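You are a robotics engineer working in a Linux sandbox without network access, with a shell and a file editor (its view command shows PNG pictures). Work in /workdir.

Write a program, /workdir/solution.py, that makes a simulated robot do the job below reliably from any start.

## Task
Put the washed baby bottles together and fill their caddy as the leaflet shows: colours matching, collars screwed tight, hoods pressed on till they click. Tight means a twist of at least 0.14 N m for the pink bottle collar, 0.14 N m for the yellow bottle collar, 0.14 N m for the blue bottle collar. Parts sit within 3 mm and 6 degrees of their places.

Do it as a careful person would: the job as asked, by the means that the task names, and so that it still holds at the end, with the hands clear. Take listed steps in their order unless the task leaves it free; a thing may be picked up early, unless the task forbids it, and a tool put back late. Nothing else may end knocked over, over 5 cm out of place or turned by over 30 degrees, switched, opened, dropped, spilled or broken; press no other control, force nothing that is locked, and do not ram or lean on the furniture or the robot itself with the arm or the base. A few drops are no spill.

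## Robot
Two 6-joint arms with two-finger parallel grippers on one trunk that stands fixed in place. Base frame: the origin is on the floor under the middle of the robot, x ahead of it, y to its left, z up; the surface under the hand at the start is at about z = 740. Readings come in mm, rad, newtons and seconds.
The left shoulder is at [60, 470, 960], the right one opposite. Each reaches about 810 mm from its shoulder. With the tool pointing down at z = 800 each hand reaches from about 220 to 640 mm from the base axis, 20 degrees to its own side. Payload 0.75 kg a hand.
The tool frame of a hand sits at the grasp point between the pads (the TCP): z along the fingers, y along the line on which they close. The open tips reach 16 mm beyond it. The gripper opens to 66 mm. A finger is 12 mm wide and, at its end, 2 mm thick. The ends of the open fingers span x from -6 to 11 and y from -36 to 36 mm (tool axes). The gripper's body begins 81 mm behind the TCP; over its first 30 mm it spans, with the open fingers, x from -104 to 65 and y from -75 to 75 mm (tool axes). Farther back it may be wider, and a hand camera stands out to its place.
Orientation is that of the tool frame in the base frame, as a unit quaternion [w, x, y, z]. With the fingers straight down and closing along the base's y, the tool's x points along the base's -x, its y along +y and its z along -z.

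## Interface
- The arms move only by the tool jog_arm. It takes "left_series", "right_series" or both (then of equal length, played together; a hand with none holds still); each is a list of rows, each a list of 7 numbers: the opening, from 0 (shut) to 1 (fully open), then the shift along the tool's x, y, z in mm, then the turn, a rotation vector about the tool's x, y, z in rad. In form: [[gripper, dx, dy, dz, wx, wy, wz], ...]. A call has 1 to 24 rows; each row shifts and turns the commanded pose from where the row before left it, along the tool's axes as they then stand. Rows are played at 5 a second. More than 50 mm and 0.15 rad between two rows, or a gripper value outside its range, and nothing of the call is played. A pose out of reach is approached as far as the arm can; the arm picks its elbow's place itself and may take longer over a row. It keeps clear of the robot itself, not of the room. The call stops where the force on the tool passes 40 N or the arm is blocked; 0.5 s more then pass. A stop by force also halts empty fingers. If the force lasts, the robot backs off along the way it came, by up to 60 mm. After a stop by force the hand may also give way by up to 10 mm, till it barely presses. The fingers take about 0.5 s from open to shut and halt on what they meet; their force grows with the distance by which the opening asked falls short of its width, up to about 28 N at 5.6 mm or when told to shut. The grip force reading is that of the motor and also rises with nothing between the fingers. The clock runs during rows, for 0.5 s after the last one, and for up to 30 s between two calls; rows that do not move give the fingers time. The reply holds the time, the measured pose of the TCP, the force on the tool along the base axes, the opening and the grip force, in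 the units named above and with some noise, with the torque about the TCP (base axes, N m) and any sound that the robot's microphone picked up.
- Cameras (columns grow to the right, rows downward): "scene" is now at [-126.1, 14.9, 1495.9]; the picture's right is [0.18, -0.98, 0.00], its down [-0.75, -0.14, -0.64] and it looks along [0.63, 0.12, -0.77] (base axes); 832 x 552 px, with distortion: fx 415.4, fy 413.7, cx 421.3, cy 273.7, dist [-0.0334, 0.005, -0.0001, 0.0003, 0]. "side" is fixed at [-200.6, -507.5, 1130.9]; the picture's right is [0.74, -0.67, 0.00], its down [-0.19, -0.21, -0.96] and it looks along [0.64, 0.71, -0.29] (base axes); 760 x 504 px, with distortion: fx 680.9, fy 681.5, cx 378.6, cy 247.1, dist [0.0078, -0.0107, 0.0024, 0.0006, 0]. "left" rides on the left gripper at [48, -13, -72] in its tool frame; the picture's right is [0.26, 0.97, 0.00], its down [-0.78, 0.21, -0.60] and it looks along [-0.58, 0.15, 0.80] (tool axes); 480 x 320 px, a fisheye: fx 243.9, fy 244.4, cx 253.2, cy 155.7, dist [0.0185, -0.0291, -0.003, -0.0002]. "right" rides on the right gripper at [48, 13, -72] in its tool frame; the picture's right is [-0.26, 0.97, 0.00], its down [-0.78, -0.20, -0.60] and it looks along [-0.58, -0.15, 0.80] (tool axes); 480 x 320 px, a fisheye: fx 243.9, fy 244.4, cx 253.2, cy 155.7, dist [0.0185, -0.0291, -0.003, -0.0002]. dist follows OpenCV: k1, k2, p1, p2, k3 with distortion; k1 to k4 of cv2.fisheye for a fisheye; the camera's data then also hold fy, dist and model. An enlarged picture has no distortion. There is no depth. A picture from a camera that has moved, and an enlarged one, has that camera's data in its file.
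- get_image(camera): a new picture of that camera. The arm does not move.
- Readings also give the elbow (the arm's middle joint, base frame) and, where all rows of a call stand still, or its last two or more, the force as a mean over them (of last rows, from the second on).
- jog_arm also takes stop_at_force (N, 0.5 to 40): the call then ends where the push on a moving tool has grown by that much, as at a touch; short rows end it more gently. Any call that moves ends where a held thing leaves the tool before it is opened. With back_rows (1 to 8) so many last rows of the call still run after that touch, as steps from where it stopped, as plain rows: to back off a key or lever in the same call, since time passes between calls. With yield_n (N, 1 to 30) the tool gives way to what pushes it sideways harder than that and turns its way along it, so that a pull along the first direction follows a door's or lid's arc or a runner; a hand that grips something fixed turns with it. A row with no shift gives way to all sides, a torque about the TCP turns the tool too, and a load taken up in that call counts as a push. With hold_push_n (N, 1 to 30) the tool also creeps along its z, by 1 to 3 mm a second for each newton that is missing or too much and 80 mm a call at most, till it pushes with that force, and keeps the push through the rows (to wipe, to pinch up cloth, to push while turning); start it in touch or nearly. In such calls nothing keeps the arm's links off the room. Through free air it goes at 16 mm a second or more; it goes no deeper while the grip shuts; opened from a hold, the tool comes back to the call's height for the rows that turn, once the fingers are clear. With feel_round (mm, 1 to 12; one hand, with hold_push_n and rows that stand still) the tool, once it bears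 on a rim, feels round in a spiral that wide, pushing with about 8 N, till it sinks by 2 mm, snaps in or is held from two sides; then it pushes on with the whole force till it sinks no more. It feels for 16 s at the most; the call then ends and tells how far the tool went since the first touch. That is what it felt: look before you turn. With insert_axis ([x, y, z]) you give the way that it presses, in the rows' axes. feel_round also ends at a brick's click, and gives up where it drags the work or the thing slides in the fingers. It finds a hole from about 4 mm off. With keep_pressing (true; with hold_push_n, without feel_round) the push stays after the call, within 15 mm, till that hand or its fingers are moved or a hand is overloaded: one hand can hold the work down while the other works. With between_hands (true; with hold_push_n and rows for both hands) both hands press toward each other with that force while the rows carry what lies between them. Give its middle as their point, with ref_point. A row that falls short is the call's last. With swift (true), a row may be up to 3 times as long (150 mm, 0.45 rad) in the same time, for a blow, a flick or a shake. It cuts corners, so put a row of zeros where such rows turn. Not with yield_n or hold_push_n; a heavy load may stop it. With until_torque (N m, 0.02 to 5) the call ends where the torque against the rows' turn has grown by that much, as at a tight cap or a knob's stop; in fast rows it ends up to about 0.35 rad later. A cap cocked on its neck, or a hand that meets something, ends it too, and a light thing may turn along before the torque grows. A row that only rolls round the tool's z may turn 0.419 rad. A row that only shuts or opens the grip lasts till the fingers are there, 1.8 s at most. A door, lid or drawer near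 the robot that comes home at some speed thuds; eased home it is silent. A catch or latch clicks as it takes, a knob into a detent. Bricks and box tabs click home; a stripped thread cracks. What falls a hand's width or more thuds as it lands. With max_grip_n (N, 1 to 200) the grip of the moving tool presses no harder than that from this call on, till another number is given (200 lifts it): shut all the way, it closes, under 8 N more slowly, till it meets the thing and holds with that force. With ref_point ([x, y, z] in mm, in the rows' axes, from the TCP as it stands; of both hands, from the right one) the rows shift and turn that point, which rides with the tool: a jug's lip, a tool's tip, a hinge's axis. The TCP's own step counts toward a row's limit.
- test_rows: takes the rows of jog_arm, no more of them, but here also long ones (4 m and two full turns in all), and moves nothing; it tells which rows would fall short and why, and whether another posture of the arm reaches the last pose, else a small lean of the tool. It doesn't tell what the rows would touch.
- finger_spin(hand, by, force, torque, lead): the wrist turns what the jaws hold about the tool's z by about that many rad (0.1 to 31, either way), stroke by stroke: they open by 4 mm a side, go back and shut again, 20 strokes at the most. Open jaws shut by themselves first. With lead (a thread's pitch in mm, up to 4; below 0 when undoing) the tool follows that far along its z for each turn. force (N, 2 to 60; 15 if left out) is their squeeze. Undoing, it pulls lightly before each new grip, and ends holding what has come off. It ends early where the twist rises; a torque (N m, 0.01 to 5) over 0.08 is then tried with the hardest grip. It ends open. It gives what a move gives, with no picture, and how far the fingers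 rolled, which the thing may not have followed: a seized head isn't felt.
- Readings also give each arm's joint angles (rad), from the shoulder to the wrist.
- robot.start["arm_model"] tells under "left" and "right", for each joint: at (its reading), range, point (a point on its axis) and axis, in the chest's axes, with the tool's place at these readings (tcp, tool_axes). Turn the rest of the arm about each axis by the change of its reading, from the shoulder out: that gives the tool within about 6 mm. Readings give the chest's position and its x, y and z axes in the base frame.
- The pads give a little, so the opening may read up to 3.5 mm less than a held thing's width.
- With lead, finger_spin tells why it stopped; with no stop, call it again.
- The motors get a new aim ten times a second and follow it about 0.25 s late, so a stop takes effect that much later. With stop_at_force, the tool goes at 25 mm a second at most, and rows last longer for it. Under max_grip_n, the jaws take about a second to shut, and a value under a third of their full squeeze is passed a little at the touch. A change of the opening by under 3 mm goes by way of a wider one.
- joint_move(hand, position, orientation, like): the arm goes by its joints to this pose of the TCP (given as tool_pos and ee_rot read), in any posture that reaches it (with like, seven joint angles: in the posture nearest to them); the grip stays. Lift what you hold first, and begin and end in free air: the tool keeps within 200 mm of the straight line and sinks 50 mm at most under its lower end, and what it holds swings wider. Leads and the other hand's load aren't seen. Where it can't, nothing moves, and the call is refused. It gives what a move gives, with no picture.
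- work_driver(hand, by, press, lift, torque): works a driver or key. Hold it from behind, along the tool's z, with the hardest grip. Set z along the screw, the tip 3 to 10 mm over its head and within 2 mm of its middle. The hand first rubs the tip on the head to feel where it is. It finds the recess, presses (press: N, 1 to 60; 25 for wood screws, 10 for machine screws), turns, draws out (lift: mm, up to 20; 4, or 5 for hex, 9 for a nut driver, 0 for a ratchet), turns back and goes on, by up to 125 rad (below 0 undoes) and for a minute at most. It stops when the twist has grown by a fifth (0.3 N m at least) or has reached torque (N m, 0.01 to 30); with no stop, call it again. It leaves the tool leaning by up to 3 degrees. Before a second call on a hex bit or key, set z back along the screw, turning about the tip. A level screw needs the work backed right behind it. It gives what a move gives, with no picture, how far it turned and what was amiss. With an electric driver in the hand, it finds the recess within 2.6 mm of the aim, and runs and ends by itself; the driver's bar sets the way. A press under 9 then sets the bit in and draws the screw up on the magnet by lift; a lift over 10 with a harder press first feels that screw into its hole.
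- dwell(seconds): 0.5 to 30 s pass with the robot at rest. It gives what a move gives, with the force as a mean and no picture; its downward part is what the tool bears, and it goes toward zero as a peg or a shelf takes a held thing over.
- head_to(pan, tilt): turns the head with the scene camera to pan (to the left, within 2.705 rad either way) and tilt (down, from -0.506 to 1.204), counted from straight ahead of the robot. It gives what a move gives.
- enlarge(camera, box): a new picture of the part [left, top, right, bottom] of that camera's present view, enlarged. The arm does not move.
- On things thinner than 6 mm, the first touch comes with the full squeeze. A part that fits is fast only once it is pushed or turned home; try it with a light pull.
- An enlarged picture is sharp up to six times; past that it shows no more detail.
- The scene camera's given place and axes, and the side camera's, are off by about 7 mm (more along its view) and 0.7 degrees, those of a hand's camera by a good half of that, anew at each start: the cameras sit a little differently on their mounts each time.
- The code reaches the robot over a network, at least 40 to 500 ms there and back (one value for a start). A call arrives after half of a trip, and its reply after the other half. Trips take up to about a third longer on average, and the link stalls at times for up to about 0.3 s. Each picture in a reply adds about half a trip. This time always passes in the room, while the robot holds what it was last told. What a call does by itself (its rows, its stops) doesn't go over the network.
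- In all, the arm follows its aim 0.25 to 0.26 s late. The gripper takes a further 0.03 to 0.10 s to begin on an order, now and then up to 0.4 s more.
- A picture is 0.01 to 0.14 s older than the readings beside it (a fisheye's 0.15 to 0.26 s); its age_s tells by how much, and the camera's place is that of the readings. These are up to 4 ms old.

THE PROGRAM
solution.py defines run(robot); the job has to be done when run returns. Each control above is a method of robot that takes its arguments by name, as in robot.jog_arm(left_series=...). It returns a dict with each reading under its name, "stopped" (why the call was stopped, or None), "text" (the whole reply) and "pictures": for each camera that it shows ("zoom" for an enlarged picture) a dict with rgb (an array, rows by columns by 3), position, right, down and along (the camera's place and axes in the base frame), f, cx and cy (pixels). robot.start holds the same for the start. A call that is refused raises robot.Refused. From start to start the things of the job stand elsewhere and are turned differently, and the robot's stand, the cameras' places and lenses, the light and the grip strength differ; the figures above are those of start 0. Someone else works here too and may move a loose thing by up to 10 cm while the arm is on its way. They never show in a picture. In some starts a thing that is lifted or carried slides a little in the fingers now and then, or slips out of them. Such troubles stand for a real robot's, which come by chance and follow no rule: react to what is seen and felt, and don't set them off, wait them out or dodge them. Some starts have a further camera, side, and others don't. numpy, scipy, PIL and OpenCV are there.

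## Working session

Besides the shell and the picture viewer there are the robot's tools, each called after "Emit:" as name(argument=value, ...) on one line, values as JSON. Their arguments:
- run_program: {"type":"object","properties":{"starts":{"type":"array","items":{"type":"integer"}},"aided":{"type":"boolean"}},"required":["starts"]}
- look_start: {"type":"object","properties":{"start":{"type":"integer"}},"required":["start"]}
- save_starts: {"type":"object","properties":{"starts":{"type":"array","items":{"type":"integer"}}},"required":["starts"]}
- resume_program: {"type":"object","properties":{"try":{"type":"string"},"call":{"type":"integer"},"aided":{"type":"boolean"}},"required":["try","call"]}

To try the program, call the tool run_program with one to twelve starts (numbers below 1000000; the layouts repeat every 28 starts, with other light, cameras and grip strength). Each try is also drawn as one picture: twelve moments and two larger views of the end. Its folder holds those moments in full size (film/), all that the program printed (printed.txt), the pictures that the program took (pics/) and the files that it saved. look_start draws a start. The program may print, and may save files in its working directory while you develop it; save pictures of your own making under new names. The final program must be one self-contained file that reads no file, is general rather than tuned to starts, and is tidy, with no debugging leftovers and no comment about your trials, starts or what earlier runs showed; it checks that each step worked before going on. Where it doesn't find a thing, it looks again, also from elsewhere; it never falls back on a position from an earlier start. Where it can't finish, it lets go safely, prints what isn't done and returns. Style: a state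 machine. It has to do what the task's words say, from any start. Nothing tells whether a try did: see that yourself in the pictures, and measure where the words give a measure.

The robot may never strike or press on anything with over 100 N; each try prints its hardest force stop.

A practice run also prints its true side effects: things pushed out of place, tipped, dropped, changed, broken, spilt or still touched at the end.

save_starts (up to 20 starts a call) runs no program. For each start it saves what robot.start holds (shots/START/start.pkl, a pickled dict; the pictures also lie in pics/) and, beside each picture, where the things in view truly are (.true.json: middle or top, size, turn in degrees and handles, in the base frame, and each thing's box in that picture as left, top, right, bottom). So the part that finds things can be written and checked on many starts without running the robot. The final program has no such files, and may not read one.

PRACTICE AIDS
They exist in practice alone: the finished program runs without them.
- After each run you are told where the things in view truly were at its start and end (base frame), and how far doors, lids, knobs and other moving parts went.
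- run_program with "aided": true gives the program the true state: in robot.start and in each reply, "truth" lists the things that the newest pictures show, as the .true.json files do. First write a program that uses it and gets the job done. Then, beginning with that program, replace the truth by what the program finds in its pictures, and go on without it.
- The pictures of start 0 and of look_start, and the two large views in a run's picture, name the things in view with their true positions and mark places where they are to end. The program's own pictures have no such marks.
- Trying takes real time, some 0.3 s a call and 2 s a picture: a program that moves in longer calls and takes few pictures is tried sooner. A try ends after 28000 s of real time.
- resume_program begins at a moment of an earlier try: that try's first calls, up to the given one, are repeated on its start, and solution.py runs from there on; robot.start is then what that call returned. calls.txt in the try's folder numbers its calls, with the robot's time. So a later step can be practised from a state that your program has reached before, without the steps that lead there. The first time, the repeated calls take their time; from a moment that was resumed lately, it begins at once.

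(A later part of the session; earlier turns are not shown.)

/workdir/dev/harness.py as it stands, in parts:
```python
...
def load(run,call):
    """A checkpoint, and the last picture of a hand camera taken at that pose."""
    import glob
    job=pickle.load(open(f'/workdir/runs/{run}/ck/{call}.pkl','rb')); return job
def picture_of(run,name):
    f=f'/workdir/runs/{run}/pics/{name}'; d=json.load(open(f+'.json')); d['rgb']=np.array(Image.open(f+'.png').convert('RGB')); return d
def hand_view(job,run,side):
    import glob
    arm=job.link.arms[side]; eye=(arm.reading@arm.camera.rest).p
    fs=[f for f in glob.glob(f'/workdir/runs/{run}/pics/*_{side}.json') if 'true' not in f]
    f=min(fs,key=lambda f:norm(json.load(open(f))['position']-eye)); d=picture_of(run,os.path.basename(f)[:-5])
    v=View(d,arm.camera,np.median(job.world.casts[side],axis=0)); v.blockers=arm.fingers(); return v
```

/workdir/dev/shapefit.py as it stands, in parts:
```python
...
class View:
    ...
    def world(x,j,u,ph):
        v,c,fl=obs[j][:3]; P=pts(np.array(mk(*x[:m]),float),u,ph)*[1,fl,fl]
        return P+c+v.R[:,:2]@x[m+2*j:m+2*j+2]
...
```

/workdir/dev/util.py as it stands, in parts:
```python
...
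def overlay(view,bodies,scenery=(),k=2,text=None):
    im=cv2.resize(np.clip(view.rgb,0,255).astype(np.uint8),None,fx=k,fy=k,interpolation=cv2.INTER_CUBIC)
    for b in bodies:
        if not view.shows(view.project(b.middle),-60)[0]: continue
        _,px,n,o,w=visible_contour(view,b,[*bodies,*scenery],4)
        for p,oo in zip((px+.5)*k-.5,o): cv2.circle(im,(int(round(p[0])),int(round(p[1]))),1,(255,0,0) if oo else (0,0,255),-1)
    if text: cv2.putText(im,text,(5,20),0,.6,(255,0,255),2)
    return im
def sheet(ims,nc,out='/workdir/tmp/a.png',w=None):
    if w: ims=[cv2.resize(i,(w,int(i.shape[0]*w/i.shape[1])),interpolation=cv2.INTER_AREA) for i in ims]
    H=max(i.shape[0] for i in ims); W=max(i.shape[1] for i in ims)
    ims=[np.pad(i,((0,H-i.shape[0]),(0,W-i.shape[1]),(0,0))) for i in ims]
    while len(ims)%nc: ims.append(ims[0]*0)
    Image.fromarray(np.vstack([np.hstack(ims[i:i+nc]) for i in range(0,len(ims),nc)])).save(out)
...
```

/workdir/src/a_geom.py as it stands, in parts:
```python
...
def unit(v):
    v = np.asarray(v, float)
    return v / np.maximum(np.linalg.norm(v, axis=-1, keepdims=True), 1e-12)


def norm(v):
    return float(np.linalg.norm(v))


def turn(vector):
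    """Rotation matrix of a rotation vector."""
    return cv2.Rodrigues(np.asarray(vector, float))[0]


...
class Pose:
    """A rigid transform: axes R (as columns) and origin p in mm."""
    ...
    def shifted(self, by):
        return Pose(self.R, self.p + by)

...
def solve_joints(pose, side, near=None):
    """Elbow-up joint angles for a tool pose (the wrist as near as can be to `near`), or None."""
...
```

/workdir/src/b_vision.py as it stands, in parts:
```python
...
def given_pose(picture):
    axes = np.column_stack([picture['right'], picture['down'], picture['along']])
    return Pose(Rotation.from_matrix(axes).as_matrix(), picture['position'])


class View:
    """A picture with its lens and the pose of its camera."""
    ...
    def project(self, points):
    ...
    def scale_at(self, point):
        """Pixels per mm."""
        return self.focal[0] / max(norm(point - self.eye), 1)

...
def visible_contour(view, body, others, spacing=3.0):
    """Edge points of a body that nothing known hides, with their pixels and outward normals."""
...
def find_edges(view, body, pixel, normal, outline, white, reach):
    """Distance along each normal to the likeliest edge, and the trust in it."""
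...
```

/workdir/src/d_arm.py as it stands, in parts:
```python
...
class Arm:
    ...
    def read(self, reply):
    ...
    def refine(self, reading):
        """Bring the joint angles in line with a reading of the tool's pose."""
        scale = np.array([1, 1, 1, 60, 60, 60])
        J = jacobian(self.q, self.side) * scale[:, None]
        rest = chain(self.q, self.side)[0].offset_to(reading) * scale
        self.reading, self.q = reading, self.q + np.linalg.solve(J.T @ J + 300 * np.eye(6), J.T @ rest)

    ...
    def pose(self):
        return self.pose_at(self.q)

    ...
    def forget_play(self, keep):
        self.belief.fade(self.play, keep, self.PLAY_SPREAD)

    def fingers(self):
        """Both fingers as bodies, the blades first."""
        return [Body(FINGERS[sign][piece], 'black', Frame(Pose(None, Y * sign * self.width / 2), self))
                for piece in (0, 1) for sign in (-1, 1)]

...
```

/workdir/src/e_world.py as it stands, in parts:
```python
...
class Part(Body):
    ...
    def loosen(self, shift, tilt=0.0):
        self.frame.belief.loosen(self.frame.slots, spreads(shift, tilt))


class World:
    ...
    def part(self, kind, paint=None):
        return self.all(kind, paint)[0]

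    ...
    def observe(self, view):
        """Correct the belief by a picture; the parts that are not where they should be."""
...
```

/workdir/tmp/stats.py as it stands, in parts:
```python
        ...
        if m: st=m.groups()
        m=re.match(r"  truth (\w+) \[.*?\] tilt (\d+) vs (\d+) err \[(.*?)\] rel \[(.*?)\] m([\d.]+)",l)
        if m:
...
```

```bash
cd /workdir; sed -n 1075,1140p runs/019_start47/log.txt | cut -c1-230
```

```text
  truth board [594.0, 373.0, 805.0] tilt 0 vs 0 err [-3.6 -4.9 -0.4] rel [nan nan nan] m0.88  
   #591 t1081 jog_a l n2  p[581.8 384.  815.7] w29.8 g0.1 F[-9.3  1.1  2.8] Mz-0.27  
   #592 t1083 jog_a l n6  p[588.3 371.6 804.1] w29.8 g0.2 F[-8.7  0.8  3.6] Mz-0.25  
  look593 0.7s pcup1.0 gbru0.9
  truth board [594.0, 373.0, 805.0] tilt 0 vs 0 err [-3.6 -4.5 -0.4] rel [nan nan nan] m0.90  
     miss [-0.4 -0.1  0.7] 0.1
   #594 t1086 jog_a l n5 {'max_grip_n': 200} p[589.9 371.7 804.4] w12.5 g32.3 F[-4.9  1.5  3.1] Mz-0.3  
   #595 t1088 jog_a l n6  p[588.6 371.8 860.5] w12.5 g32.2 F[ 2.  -0.5 -6.8] Mz0.21  
  look596 0.7s pcup0.9 ycup0.8 pbot0.6 pcol1.0 gbru0.7
  truth hand [594.0, 374.0, 862.0] tilt 0 vs 1 err [-4.9 -3.5  0.4] rel [-0.9  1.7  0.8] m0.71 (array([38. , -0.4, 41.2]), array([-0.7 ,  0.  , -0.72])) 
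     == CHOOSE ('brush', 'green')
CHECKPOINT 596 CHOOSE
     == PLACE ('brush', 'green')
CHECKPOINT 596 PLACE
     plan (np.float64(0.25220929621144705), np.float64(0.4428983435117999), np.float64(0.7720612339319178))
   #597 t1096 jog_a l n24  p[ 525.7  134.7 1027. ] w12.5 g32.0 F[-10.1  10.6  -4.3] Mz-0.1  
   #598 t1099 jog_a l n12  p[487.1  45.4 877.6] w12.5 g31.0 F[-3.8  6.3  1.4] Mz0.12  
  look599 0.9s pcup0.6 ycup0.5 bcup0.5 pbot0.6 ybot0.3 bbot0.6 bcol1.0 bhoo0.1 gbru0.7
  truth hand [496.0, 52.0, 877.0] tilt 1 vs 0 err [-8.7 -7.3  0.4] rel [-3.7 -2.5  0.9] m0.71 (array([38.6, -0.5, 40.8]), array([-0.69, -0.  , -0.72])) 
   #600 t1101 jog_a l n2  p[490.7  47.2 856.5] w12.5 g31.9 F[-0.3 -0.6  3.9] Mz0.22  
   #601 t1103 jog_a l n5  p[489.   45.2 843.5] w12.5 g32.0 F[ 1.9 -1.4  3.8] Mz0.24  
  look602 1.0s pcup0.8 ycup0.7 bcup0.7 ybot0.6 bbot0.8 gtub0.3 gbru0.8
  truth hand [498.0, 52.0, 844.0] tilt 1 vs 1 err [-8.7 -7.9  1.6] rel [-3.1 -2.8  1.5] m0.80 (array([38.8, -0.6, 40.4]), array([-0.7 ,  0.  , -0.72])) 
     miss [ 2.   1.7 -2.5] 0.8
   #603 t1106 jog_a l n2  p[492.   48.8 854.9] w12.5 g31.7 F[ 1.3 -0.1 -6. ] Mz-0.17  
   #604 t1107 jog_a l n5  p[489.8  45.4 842.5] w12.5 g32.3 F[-5.9  9.   2.1] Mz0.22  
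  look605 0.8s pcup0.7 ycup0.8 bcup0.7 ybot0.5 bbot0.8 gtub0.5 gbru0.8
  truth hand [499.0, 53.0, 841.0] tilt 1 vs 1 err [-8.8 -8.6  2.4] rel [-3.2 -3.5  2.3] m0.81 (array([38.9, -0.6, 40.3]), array([-0.7 ,  0.  , -0.71])) 
     miss [ 1.   1.3 -0.3] 0.5
   #606 t1110 jog_a l n2  p[491.8  47.2 852.9] w12.5 g32.2 F[  7.8 -12.3  -5.4] Mz-0.17  
   #607 t1112 jog_a l n5  p[490.8  44.9 843.4] w12.5 g32.3 F[ 1.3 -1.8  3.7] Mz0.21  
  look608 1.1s pcup0.9 ycup0.8 bcup0.8 ybot0.7 bbot0.8 gtub0.5 gbru0.8
  truth hand [500.0, 53.0, 842.0] tilt 1 vs 1 err [-8.5 -8.5  2.1] rel [-2.9 -3.3  2. ] m0.85 (array([38.9, -0.7, 40.2]), array([-0.7 ,  0.  , -0.71])) 
     miss [-0.2  0.9 -0.9] 0.5
   #609 t1115 jog_a l n6  p[491.5  43.  838.3] w12.5 g32.1 F[-4.9  3.4 14.2] Mz0.29  
     height 21 34.3
   #610 t1117 jog_a l n4  p[489.6  45.9 849.7] w12.5 g32.2 F[ 1.7 -1.5 -5.8] Mz-0.25  
PLACE: the brush does not go onto the green tube
     == RECOVER ('brush', 'green')
CHECKPOINT 610 RECOVER
   #612 t1118 jog_a l n2  p[455.7  29.8 882.8] w12.5 g31.7 F[ 10.3 -18.   -3.7] Mz-0.2  
     == CHOOSE ('brush', 'green')
CHECKPOINT 612 CHOOSE
     == PLACE ('brush', 'green')
CHECKPOINT 612 PLACE
     plan (np.float64(-0.47652351702789986), np.float64(0.44319991368067535), np.float64(0.7801183961587069))
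   #613 t1119 jog_a l n3  p[489.8  47.1 878.5] w12.5 g32.3 F[-8.6 13.   0.9] Mz0.25  
  look614 1.0s pcup0.6 ycup0.6 bcup0.4 pbot0.5 ybot0.4 bbot0.5 ycol1.0 bcol1.0 bhoo0.2 gbru0.7
  truth hand [499.0, 54.0, 877.0] tilt 1 vs 1 err [-8.8 -7.3  1. ] rel [-3.4 -2.6  1.5] m0.71 (array([39.2, -0.4, 39.8]), array([-0.71, -0.  , -0.7 ])) 
   #615 t1122 jog_a l n2  p[491.6  47.2 858.5] w12.5 g32.1 F[ 0.4 -0.8  3.4] Mz0.21  
   #616 t1124 jog_a l n5  p[487.9  46.  840.1] w12.5 g31.6 F[-6.1  9.8  3.1] Mz0.22  
  look617 1.1s pcup0.8 ycup0.7 bcup0.7 ybot0.8 bbot0.8 gtub0.3 gbru0.8
  truth hand [497.0, 53.0, 840.0] tilt 1 vs 1 err [-8.3 -7.4  1.7] rel [-2.6 -2.3  1.6] m0.77 (array([39.3, -0.4, 39.8]), array([-0.72, -0.  , -0.7 ])) 
     miss [ 3.  -0.8  1.5] 0.8
   #618 t1126 jog_a l n2  p[493.1  48.7 857. ] w12.5 g31.6 F[  9.8 -16.1  -4.4] Mz0.05  
   #619 t1128 jog_a l n5  p[490.3  45.8 840.8] w12.5 g31.7 F[-6.5 10.1  2.1] Mz0.2  
  look620 1.0s pcup0.9 ycup0.8 bcup0.7 ybot0.4 bbot0.9 gtub0.4 gbru0.8
  truth hand [500.0, 53.0, 840.0] tilt 1 vs 1 err [-8.8 -7.6  1.8] rel [-3.2 -2.5  1.8] m0.83 (array([39.4, -0.4, 39.7]), array([-0.72, -0.  , -0.7 ])) 
     miss [ 0.3 -0.7  1.3] 0.5
   #621 t1132 jog_a l n6  p[491.1  42.2 838. ] w12.5 g31.9 F[-7.1  8.9 10.9] Mz0.21  
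     height 21 34.0
   #622 t1133 jog_a l n4  p[491.1  43.4 853.4] w12.5 g32.1 F[ 3.3 -4.4 -5.2] Mz-0.23  
PLACE: the brush does not go onto the green tube
     == RECOVER ('brush', 'green')
CHECKPOINT 622 RECOVER
   #624 t1135 jog_a l n3  p[460.2  26.1 887.7] w12.5 g32.6 F[ 1.5 -2.2 -6.8] Mz-0.18  
```

```bash
cd /workdir; for s in 35 45 32 51 36 29; do echo "-- $s"; awk '/== PLACE \(.brush/{f=1} f' runs/019_start$s/log.txt | grep -E 'truth|height|plan|miss' | head -9 | cut -c1-200; done
```

```text
-- 35
     plan (np.float64(1.656432915924615), np.float64(0.4669896024236071), np.float64(0.7757933936609767))
  truth hand [495.0, 49.0, 877.0] tilt 1 vs 1 err [2.5 5.  0.2] rel [-3.1 -2.4  0.4] m0.66 (array([37.8, -0.2, 43.1]), array([-0.7 , -0.  , -0.71])) 
  truth hand [497.0, 52.0, 842.0] tilt 0 vs 1 err [2.1 4.  0.1] rel [-3.3 -3.4  0.2] m0.71 (array([38.4, -0.3, 42.5]), array([-0.71, -0.  , -0.71])) 
     miss [1.4 0.7 0.9] 0.8
  truth hand [496.0, 53.0, 840.0] tilt 1 vs 1 err [1.8 3.7 0.5] rel [-3.6 -3.7  0.6] m0.68 (array([38.8, -0.4, 42.2]), array([-0.71,  0.  , -0.7 ])) 
     miss [ 2.7 -0.4  2.6] 0.8
  truth hand [497.0, 52.0, 842.0] tilt 1 vs 1 err [2.1 4.  0.2] rel [-3.1 -3.4  0.3] m0.69 (array([38.9, -0.4, 42. ]), array([-0.72,  0.  , -0.7 ])) 
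     miss [1.2 0.4 0.9] 0.7
     height 21 32.5
-- 45
     plan (np.float64(0.8135238940070799), np.float64(0.4618040420421686), np.float64(0.7724180047042575))
  truth hand [499.0, 52.0, 880.0] tilt 1 vs 0 err [-4.2  3.6  0.5] rel [-3.6 -1.7  0.8] m0.67 (array([37.4, -0.3, 41.8]), array([-0.69, -0.01, -0.72])) 
  truth hand [498.0, 53.0, 840.0] tilt 1 vs 1 err [-4.   2.8  0.1] rel [-3.4 -2.5  0.1] m0.67 (array([37.8, -0.3, 41.4]), array([-0.7 , -0.01, -0.72])) 
     miss [ 2.5 -0.5  3.3] 0.7
  truth hand [502.0, 52.0, 845.0] tilt 1 vs 1 err [-4.9  2.4  1.6] rel [-4.3 -2.8  1.6] m0.78 (array([38.1, -0.4, 41.1]), array([-0.7 , -0.01, -0.71])) 
     miss [-0.5  1.6 -3.3] 0.8
  truth hand [498.0, 55.0, 839.0] tilt 1 vs 1 err [-4.3  2.   1.5] rel [-3.7 -3.2  1.5] m0.70 (array([38.3, -0.5, 40.9]), array([-0.71, -0.01, -0.71])) 
     miss [ 3.1 -1.6  2.9] 0.7
  truth hand [503.0, 53.0, 844.0] tilt 0 vs 1 err [-4.9  1.5  2.3] rel [-4.4 -3.7  2.3] m0.79 (array([38.3, -0.5, 40.9]), array([-0.71, -0.  , -0.71])) 
-- 32
     plan (np.float64(1.109306718575251), np.float64(0.4530599247753827), np.float64(0.7988953573980618))
  truth hand [495.0, 49.0, 878.0] tilt 1 vs 0 err [-4.9  0.8  0.2] rel [-1.4 -2.   0.5] m0.72 (array([37.6, -0.2, 40.9]), array([-0.71, -0.  , -0.7 ])) 
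  truth hand [497.0, 52.0, 840.0] tilt 1 vs 1 err [-5.9 -0.1 -0.6] rel [-2.3 -2.7 -0.7] m0.79 (array([38.2, -0.4, 40.4]), array([-0.71, -0.  , -0.7 ])) 
     miss [ 2.8 -0.8  3.9] 0.8
  truth hand [498.0, 53.0, 841.0] tilt 1 vs 1 err [-6.6 -0.9 -0.5] rel [-3.  -3.6 -0.6] m0.76 (array([38.4, -0.5, 40.3]), array([-0.71, -0.  , -0.7 ])) 
     miss [ 2.5 -0.8  2.8] 0.6
  truth hand [500.0, 50.0, 846.0] tilt 0 vs 0 err [-6.3 -0.1  0.2] rel [-2.5 -2.8  0.1] m0.76 (array([38.3, -0.5, 39.9]), array([-0.71, -0.  , -0.7 ])) 
     miss [-0.1  1.9 -2.9] 0.4
  truth hand [500.0, 51.0, 841.0] tilt 1 vs 1 err [-6.9 -0.4 -0.4] rel [-3.1 -3.2 -0.5] m0.76 (array([38.6, -0.5, 39.8]), array([-0.71, -0.  , -0.7 ])) 
-- 51
     plan (np.float64(0.44004316414639), np.float64(0.46329062554165457), np.float64(0.7746081411512423))
  truth hand [496.0, 50.0, 878.0] tilt 1 vs 1 err [ 3.3 -0.9  2.6] rel [-3.  -2.5  2.6] m0.67 (array([37.5, -0.1, 40.5]), array([-0.68, -0.01, -0.73])) 
  truth hand [499.0, 53.0, 841.0] tilt 2 vs 1 err [ 2.4 -2.2  3.5] rel [-4.4 -3.7  3.2] m0.70 (array([37.5, -0.2, 40.2]), array([-0.67, -0.01, -0.74])) 
     miss [ 0.7  0.1 -1.2] 0.5
     height 21 19.2
     height -1.0 4.0
  truth caddy [495.0, 49.0, 806.0] tilt 0 vs 0 err [ 7.5  2.  -0.7] rel [ 1.   0.1 -0.7] m0.90  
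-- 36
     plan (np.float64(1.4022018616826912), np.float64(0.45860010093752046), np.float64(0.7878535393593243))
  truth hand [493.0, 49.0, 878.0] tilt 0 vs 0 err [-0.2  3.3 -0.3] rel [-0.  -0.6  0.1] m0.66 (array([37.1, -0. , 41.9]), array([-0.7 , -0.  , -0.72])) 
  truth hand [497.0, 49.0, 842.0] tilt 1 vs 0 err [-1.5  2.2  0.8] rel [-1.3 -1.4  0.9] m0.55 (array([37.2, -0. , 41.9]), array([-0.69,  0.  , -0.72])) 
  truth hand [497.0, 49.0, 842.0] tilt 1 vs 9 err [-6.7 -1.6 -0.5] rel [-6.4 -5.3 -0.3] m0.74 (array([36. , -0.1, 44.1]), array([-0.57, -0.02, -0.82])) 
     miss [-1.6  1.   1.4] 9.0
  truth hand [501.0, 56.0, 840.0] tilt 10 vs 0 err [-6.5 -1.8  1.3] rel [-6.1 -5.4  1.5] m0.78 (array([36.1, -0.1, 43.8]), array([-0.58, -0.02, -0.82])) 
     miss [ 2.1 -1.2  1.9] 0.5
  truth hand [501.0, 54.0, 842.0] tilt 9 vs 0 err [-6.2 -1.9  2. ] rel [-5.7 -5.5  2.2] m0.79 (array([36.2, -0.1, 43.7]), array([-0.58, -0.02, -0.81])) 
     miss [ 1.7  1.1 -0.8] 0.4
-- 29
     plan (np.float64(1.7380743895265347), np.float64(0.4530187427743243), np.float64(0.7694232786758739))
  truth hand [494.0, 51.0, 878.0] tilt 1 vs 1 err [-2.3 -3.4  2.5] rel [-3.5 -2.1  2.6] m0.78 (array([35.4, -0.5, 40.6]), array([-0.68, -0.  , -0.73])) 
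  truth hand [498.0, 52.0, 843.0] tilt 2 vs 0 err [-3.2 -3.4  2.5] rel [-4.3 -2.   2.5] m0.81 (array([35.4, -0.6, 39.9]), array([-0.68, -0.  , -0.73])) 
     miss [ 0.4  0.4 -2.2] 0.2
     height 21 21.2
     height -1.0 3.7
  truth caddy [495.0, 50.0, 806.0] tilt 0 vs 0 err [ 0.3 -1.3 -0.7] rel [-0.4 -0.6 -0.5] m0.91  
```

```bash
cd /workdir; cat tmp/grid.py; python3 tmp/grid.py tmp/a.png 2 900 runs/019_start47/ov/0593.jpg runs/019_start47/ov/0596.jpg runs/019_start47/ov/0599.jpg runs/019_start47/ov/0608.jpg
```

```text
import sys, numpy as np
from PIL import Image, ImageDraw
# usage: grid.py out ncols width files...
out,nc,w=sys.argv[1],int(sys.argv[2]),int(sys.argv[3]); fs=sys.argv[4:]
ims=[Image.open(f).convert('RGB') for f in fs]
h=int(w*2/3)
nr=(len(ims)+nc-1)//nc
G=Image.new('RGB',(nc*w,nr*h))
for i,(im,f) in enumerate(zip(ims,fs)):
    s=min(w/im.size[0],h/im.size[1])
    im=im.resize((int(im.size[0]*s),int(im.size[1]*s)),Image.LANCZOS); ImageDraw.Draw(im).text((3,3),f.split('/')[-1][:-4],fill=(255,0,255))
    G.paste(im,((i%nc)*w,(i//nc)*h))
G.save(out)
```

View /workdir/tmp/a.png

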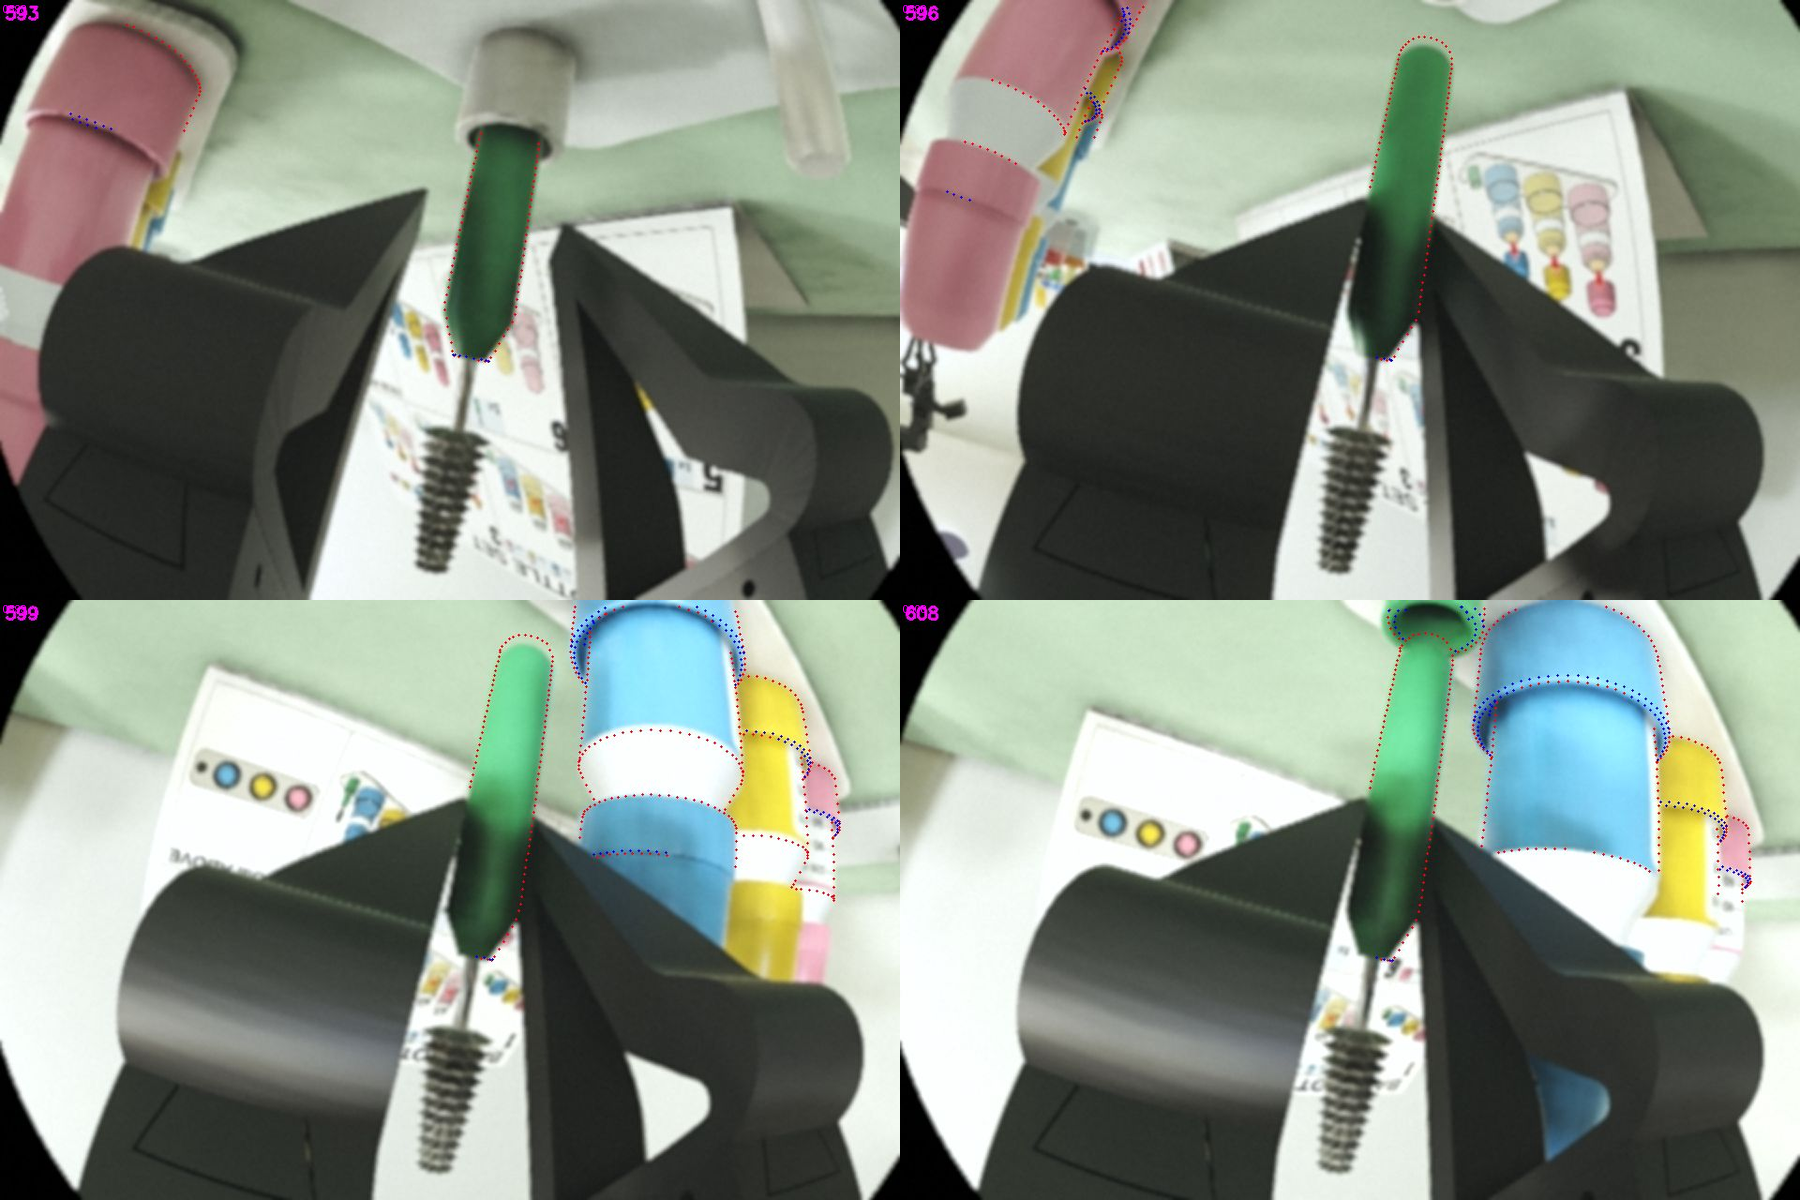

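```bash
cd /workdir; ls runs/019_start47/pics | tail -8; f=$(ls runs/019_start47/pics/*left.true.json | tail -3 | head -1); python3 -c "
import json,sys
T=json.load(open('$f')); T=T['things'] if isinstance(T,dict) else T
for t in T[:12]: print(t)
" | cut -c1-260; cat dev/shapefit.py | head -60
```

```text
696_left.json
696_left.png
699_left.json
699_left.png
702_left.json
702_left.png
706_zoom.json
706_zoom.png
"""Measure the profiles of the parts from enlarged pictures."""
import json, numpy as np, cv2
from PIL import Image
from scipy.spatial.transform import Rotation as Rot
from scipy.optimize import least_squares
np.set_printoptions(suppress=True, precision=2, linewidth=160)
class View:
    def __init__(s,f):
        d=json.load(open(f+'.json')); s.rgb=np.array(Image.open(f+'.png').convert('RGB'))
        s.pos=np.array(d['position']); s.R=Rot.from_matrix(np.column_stack([d['right'],d['down'],d['along']])).as_matrix()
        s.f=np.array([d['f'],d.get('fy',d['f'])]); s.c=np.array([d['cx'],d['cy']])
    def proj(s,P):
        Q=(P-s.pos)@s.R; return Q[:,:2]/Q[:,2:]*s.f+s.c
def hits(prof,P,D,tmin,tmax):
    r0,z0=prof[:-1,0],prof[:-1,1]; dr,dz=np.diff(prof[:,0]),np.diff(prof[:,1])
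    dz=np.where(np.abs(dz)<1e-3,1e-3,dz); k=dr/dz
    a0=r0+k*(P[:,2:]-z0); a1=k*D[:,2:]
    A=(D[:,:2]**2).sum(1)[:,None]-a1**2; B=(P[:,:2]*D[:,:2]).sum(1)[:,None]-a0*a1; C=(P[:,:2]**2).sum(1)[:,None]-a0**2
    disc=B*B-A*C; sq=np.sqrt(np.maximum(disc,0)); out=np.zeros(len(P),bool)
    for sg in (-1,1):
        t=(-B+sg*sq)/A; u=(P[:,2:]+t*D[:,2:]-z0)/dz
        out|=((disc>0)&(t>tmin)&(t<tmax)&(u>=0)&(u<=1)).any(1)
    return out
def pts(prof,u,ph):
    i=np.arange(len(prof)); r=np.interp(u,i,prof[:,0]); z=np.interp(u,i,prof[:,1])
    return np.column_stack([r*np.cos(ph),r*np.sin(ph),z])
def contour(prof,eye,step=1.5):
    d=np.diff(prof,axis=0); L=np.linalg.norm(d,axis=1); n=np.column_stack([d[:,1],-d[:,0]])/L[:,None]
    rho=np.hypot(*eye[:2]); pe=np.arctan2(eye[1],eye[0]); U=[];PH=[];T=[];N=[]
    for k in range(len(d)):
        if n[k,0]<0.05: continue
        c=(n[k,0]*prof[k,0]+n[k,1]*(prof[k,1]-eye[2]))/(n[k,0]*rho)
        if abs(c)>=1: continue
        m=max(1,int(L[k]/step))
        for sg in (-1,1):
            ph=pe+sg*np.arccos(c)
            for j in range(m):
                U.append(k+(j+.5)/m);PH.append(ph);T.append([d[k,0]*np.cos(ph),d[k,0]*np.sin(ph),d[k,1]]);N.append([n[k,0]*np.cos(ph),n[k,0]*np.sin(ph),n[k,1]])
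    for k in range(1,len(prof)-1):
        m=max(8,int(2*np.pi*prof[k,0]/step/1.5))
        for ph in np.arange(m)*2*np.pi/m:
            f=[n[j,0]*(rho*np.cos(ph-pe)-prof[k,0])+n[j,1]*(eye[2]-prof[k,1])>0 for j in (k-1,k)]
            if not any(f) or (all(f) and n[k-1]@n[k]>0.8): continue
            nn=n[k-1]+n[k]
            U.append(k);PH.append(ph);T.append([-np.sin(ph),np.cos(ph),0]);N.append([nn[0]*np.cos(ph),nn[0]*np.sin(ph),nn[1]])
    U,PH,T,N=map(np.array,(U,PH,T,N)); P=pts(prof,U,PH)+0.05*N; D=eye-P; D/=np.linalg.norm(D,axis=1)[:,None]
    v=~hits(prof,P,D,0.0,1e4)
    return U[v],PH[v],T[v]/np.linalg.norm(T[v],axis=1)[:,None]
def search(v,p,n,w):
    s=np.arange(-w-1,w+1.01,.5); t=np.column_stack([-n[:,1],n[:,0]]); im=v.rgb.astype(np.float32); acc=0
    for o in (-1,0,1):
        q=(p+o*t)[:,None]+s[None,:,None]*n[:,None]
        acc=acc+cv2.remap(im,q[...,0].astype(np.float32),q[...,1].astype(np.float32),cv2.INTER_LINEAR,borderMode=cv2.BORDER_REPLICATE)/3
    g=np.linalg.norm(acc[:,4:]-acc[:,:-4],axis=2); s=s[2:-2]
    i=(g*np.exp(-.5*(s/w)**2)).argmax(1); H,W=im.shape[:2]
    ok=(g[np.arange(len(g)),i]>5)&(p[:,0]>2)&(p[:,0]<W-3)&(p[:,1]>2)&(p[:,1]<H-3)
    return s[i],ok
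def fit(name,mk,x0,sig,obs,ws=(14,10,7,5,4,3,3,2,2)):
    x0=np.array(x0,float); x=np.r_[x0,np.zeros(2*len(obs))]; m=len(x0)
    def world(x,j,u,ph):ls: cannot access 'runs/019_start47/pics/*left.true.json': No such file or directory
Traceback (most recent call last):
  File "<string>", line 3, in <module>
    T=json.load(open('')); T=T['things'] if isinstance(T,dict) else T
                ~~~~^^^^
FileNotFoundError: [Errno 2] No such file or directory: ''
```

```bash
cd /workdir; cat > tmp/br.py <<'E'
import sys; sys.path[:0]=['/workdir/dev']
from harness import *
import re,glob
ims=[]
for s in (51,39,41,29,33,36):
    run=f'019_start{s}'; L=open(f'runs/{run}/log.txt').read()
    c=re.findall(r'CHECKPOINT (\d+) INSPECT',L)[-1]
    job=load(run,c); v=hand_view(job,run,'left'); b=job.world.part('brush'); W=job.world
    b.frame.rest=Pose(); W.belief.mean[b.frame.slots]=0
    pt,px,n,o,w=visible_contour(v,b,W.located,2)
    gap,tr=find_edges(v,b,px,n,o,w,4)
    loc=b.pose.inv()(pt); sc=np.array([v.scale_at(p) for p in pt]); z=loc[:,2]
    print(s,' '.join(f"z{lo}:{np.mean((gap/sc)[k]):.2f}" for lo in range(30,72,6) for k in [(z>=lo)&(z<lo+6)&(tr>.3)&o] if k.sum()>1), 'dist',norm(b.middle-v.eye).__round__())
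    im=overlay(v,[b,W.part('tube')],W.located,4); u,vv=(v.project(b.pose(Z*55))[0]*4).astype(int)
    ims.append(im[max(vv-330,0):vv+370,u-150:u+150])
sheet(ims,6)
E
python3 tmp/br.py
```

```text
51 z30:0.82 z36:0.68 z42:0.25 z48:0.18 z54:0.06 z60:0.01 z66:-0.06 dist 136
39 z30:0.82 z36:0.55 z42:0.21 z48:0.12 z54:0.03 z60:0.05 z66:-0.29 dist 140
41 z30:1.08 z36:0.22 z42:0.10 z48:0.01 z54:-0.02 z60:0.06 z66:-0.09 dist 143
29 z30:0.81 z36:0.40 z42:0.15 z48:0.06 z54:-0.00 z60:0.12 z66:-0.12 dist 138
33 z30:0.96 z36:0.33 z42:0.16 z48:0.08 z54:0.02 z60:0.07 z66:-0.13 dist 143
36 z30:0.60 z36:0.69 z42:0.26 z48:0.19 z54:0.13 z60:0.32 z66:0.22 dist 134
```

View /workdir/tmp/a.png

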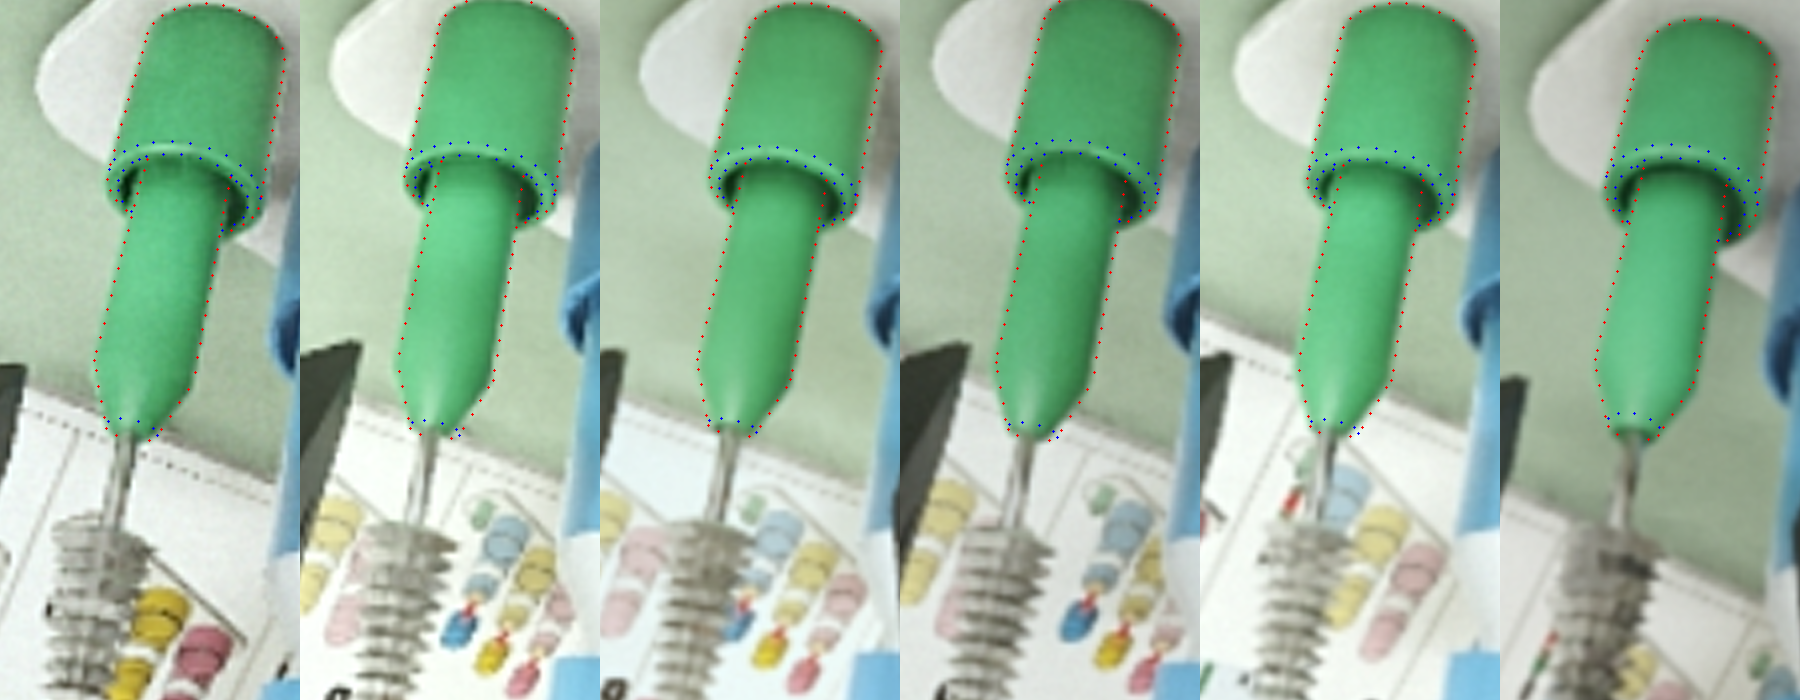

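```bash
cd /workdir; cat >> dev/harness.py <<'E'
def later_views(job,run,side,count):
    """The next pictures of a hand camera after a checkpoint; the arm is set to each in turn."""
    import glob
    arm=job.link.arms[side]; eye=(arm.reading@arm.camera.rest).p
    fs=sorted(glob.glob(f'/workdir/runs/{run}/pics/*_{side}.json'),key=lambda f:int(os.path.basename(f).split('_')[0]))
    k=int(np.argmin([norm(json.load(open(f))['position']-eye) for f in fs]))
    for f in fs[k+1:k+1+count]:
        d=picture_of(run,os.path.basename(f)[:-5]); reading=given_pose(d)@arm.camera.rest.inv()
        arm.q=solve_joints(reading,side,arm.q); arm.refine(reading); arm.forget_play(0.5)
        v=View(d,arm.camera,np.median(job.world.casts[side],axis=0)); v.blockers=arm.fingers(); yield v
E
cat > tmp/br2.py <<'E'
import sys; sys.path[:0]=['/workdir/dev']
from harness import *
import re,glob
ims=[]; R=[]
for s in (51,39,41,29,33,47,35,45,32):
    run=f'019_start{s}'; L=open(f'runs/{run}/log.txt').read()
    L=L[L.index("== PLACE ('brush"):]
    c=re.findall(r'CHECKPOINT (\d+) PLACE',L)[0]
    rel=np.array(re.findall(r'rel \[(.*?)\]',L)[0].split(),float)
    job=load(run,c); b=job.world.part('brush'); W=job.world
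    for v in later_views(job,run,'left',1):
        b.loosen((1.0, 0.3, 1.0), (0.7, 1.5, 0.7)); W.observe(v)
    way=unit(b.pose(Z*35)-v.eye); d=-rel@way
    b.put('hand',b.pose.shifted(way*d),np.zeros(6),b.holder)
    pt,px,n,o,w=visible_contour(v,b,W.located,2)
    gap,tr=find_edges(v,b,px,n,o,w,4)
    loc=b.pose.inv()(pt); sc=np.array([v.scale_at(p) for p in pt]); z=loc[:,2]; sd=np.sign(px[:,0]-v.project(b.pose(z[:,None]*Z))[:,0])
    def m(k): return np.mean((gap/sc)[k]) if k.sum() else np.nan
    row=[(m(k&(sd>0))+m(k&(sd<0)))/2 for lo,hi in zip([-1,1,3,6,12,18,24,30,36],[1,3,6,12,18,24,30,36,42]) for k in [(z>=lo)&(z<hi)&(tr>.3)&o]]
    print(s,round(d,1),np.round(row,2)); R.append(row)
    im=overlay(v,[b],W.located,4); u,vv=(v.project(b.pose(Z*33))[0]*4).astype(int)
    ims.append(im[max(vv-330,0):vv+420,u-100:u+100])
print(np.nanmean(R,0))
sheet(ims,9)
E
python3 tmp/br2.py 2>&1 | grep -v Warn
```

```text
51 4.6 [1.26 0.93 0.72 0.67 0.57 0.59 0.48 0.46 0.42]
39 3.1 [0.82 0.69 0.55 0.54 0.49 0.43 0.38 0.31  nan]
41 2.4 [-1.6  -0.83  0.19  0.33  0.32  0.32  0.25  0.15  0.22]
29 4.7 [1.3  0.77 0.65 0.63 0.61 0.58 0.52 0.43 0.37]
33 -0.2 [-0.19  0.17  0.41  0.37  0.33  0.29  0.3   0.29  0.32]
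47 4.4 [-0.86 -0.21  0.43  0.45  0.41  0.43  0.35  0.31  0.34]
35 3.7 [-0.92 -0.21  0.49  0.48  0.45  0.41  0.39  0.27  0.29]
45 3.9 [-1.09 -0.33  0.5   0.39  0.29  0.4   0.35  0.31  0.26]
32 2.3 [-1.37 -0.57  0.29  0.35  0.33  0.3   0.26  0.21   nan]
[-0.29  0.05  0.47  0.47  0.42  0.42  0.37  0.3   0.32]
```

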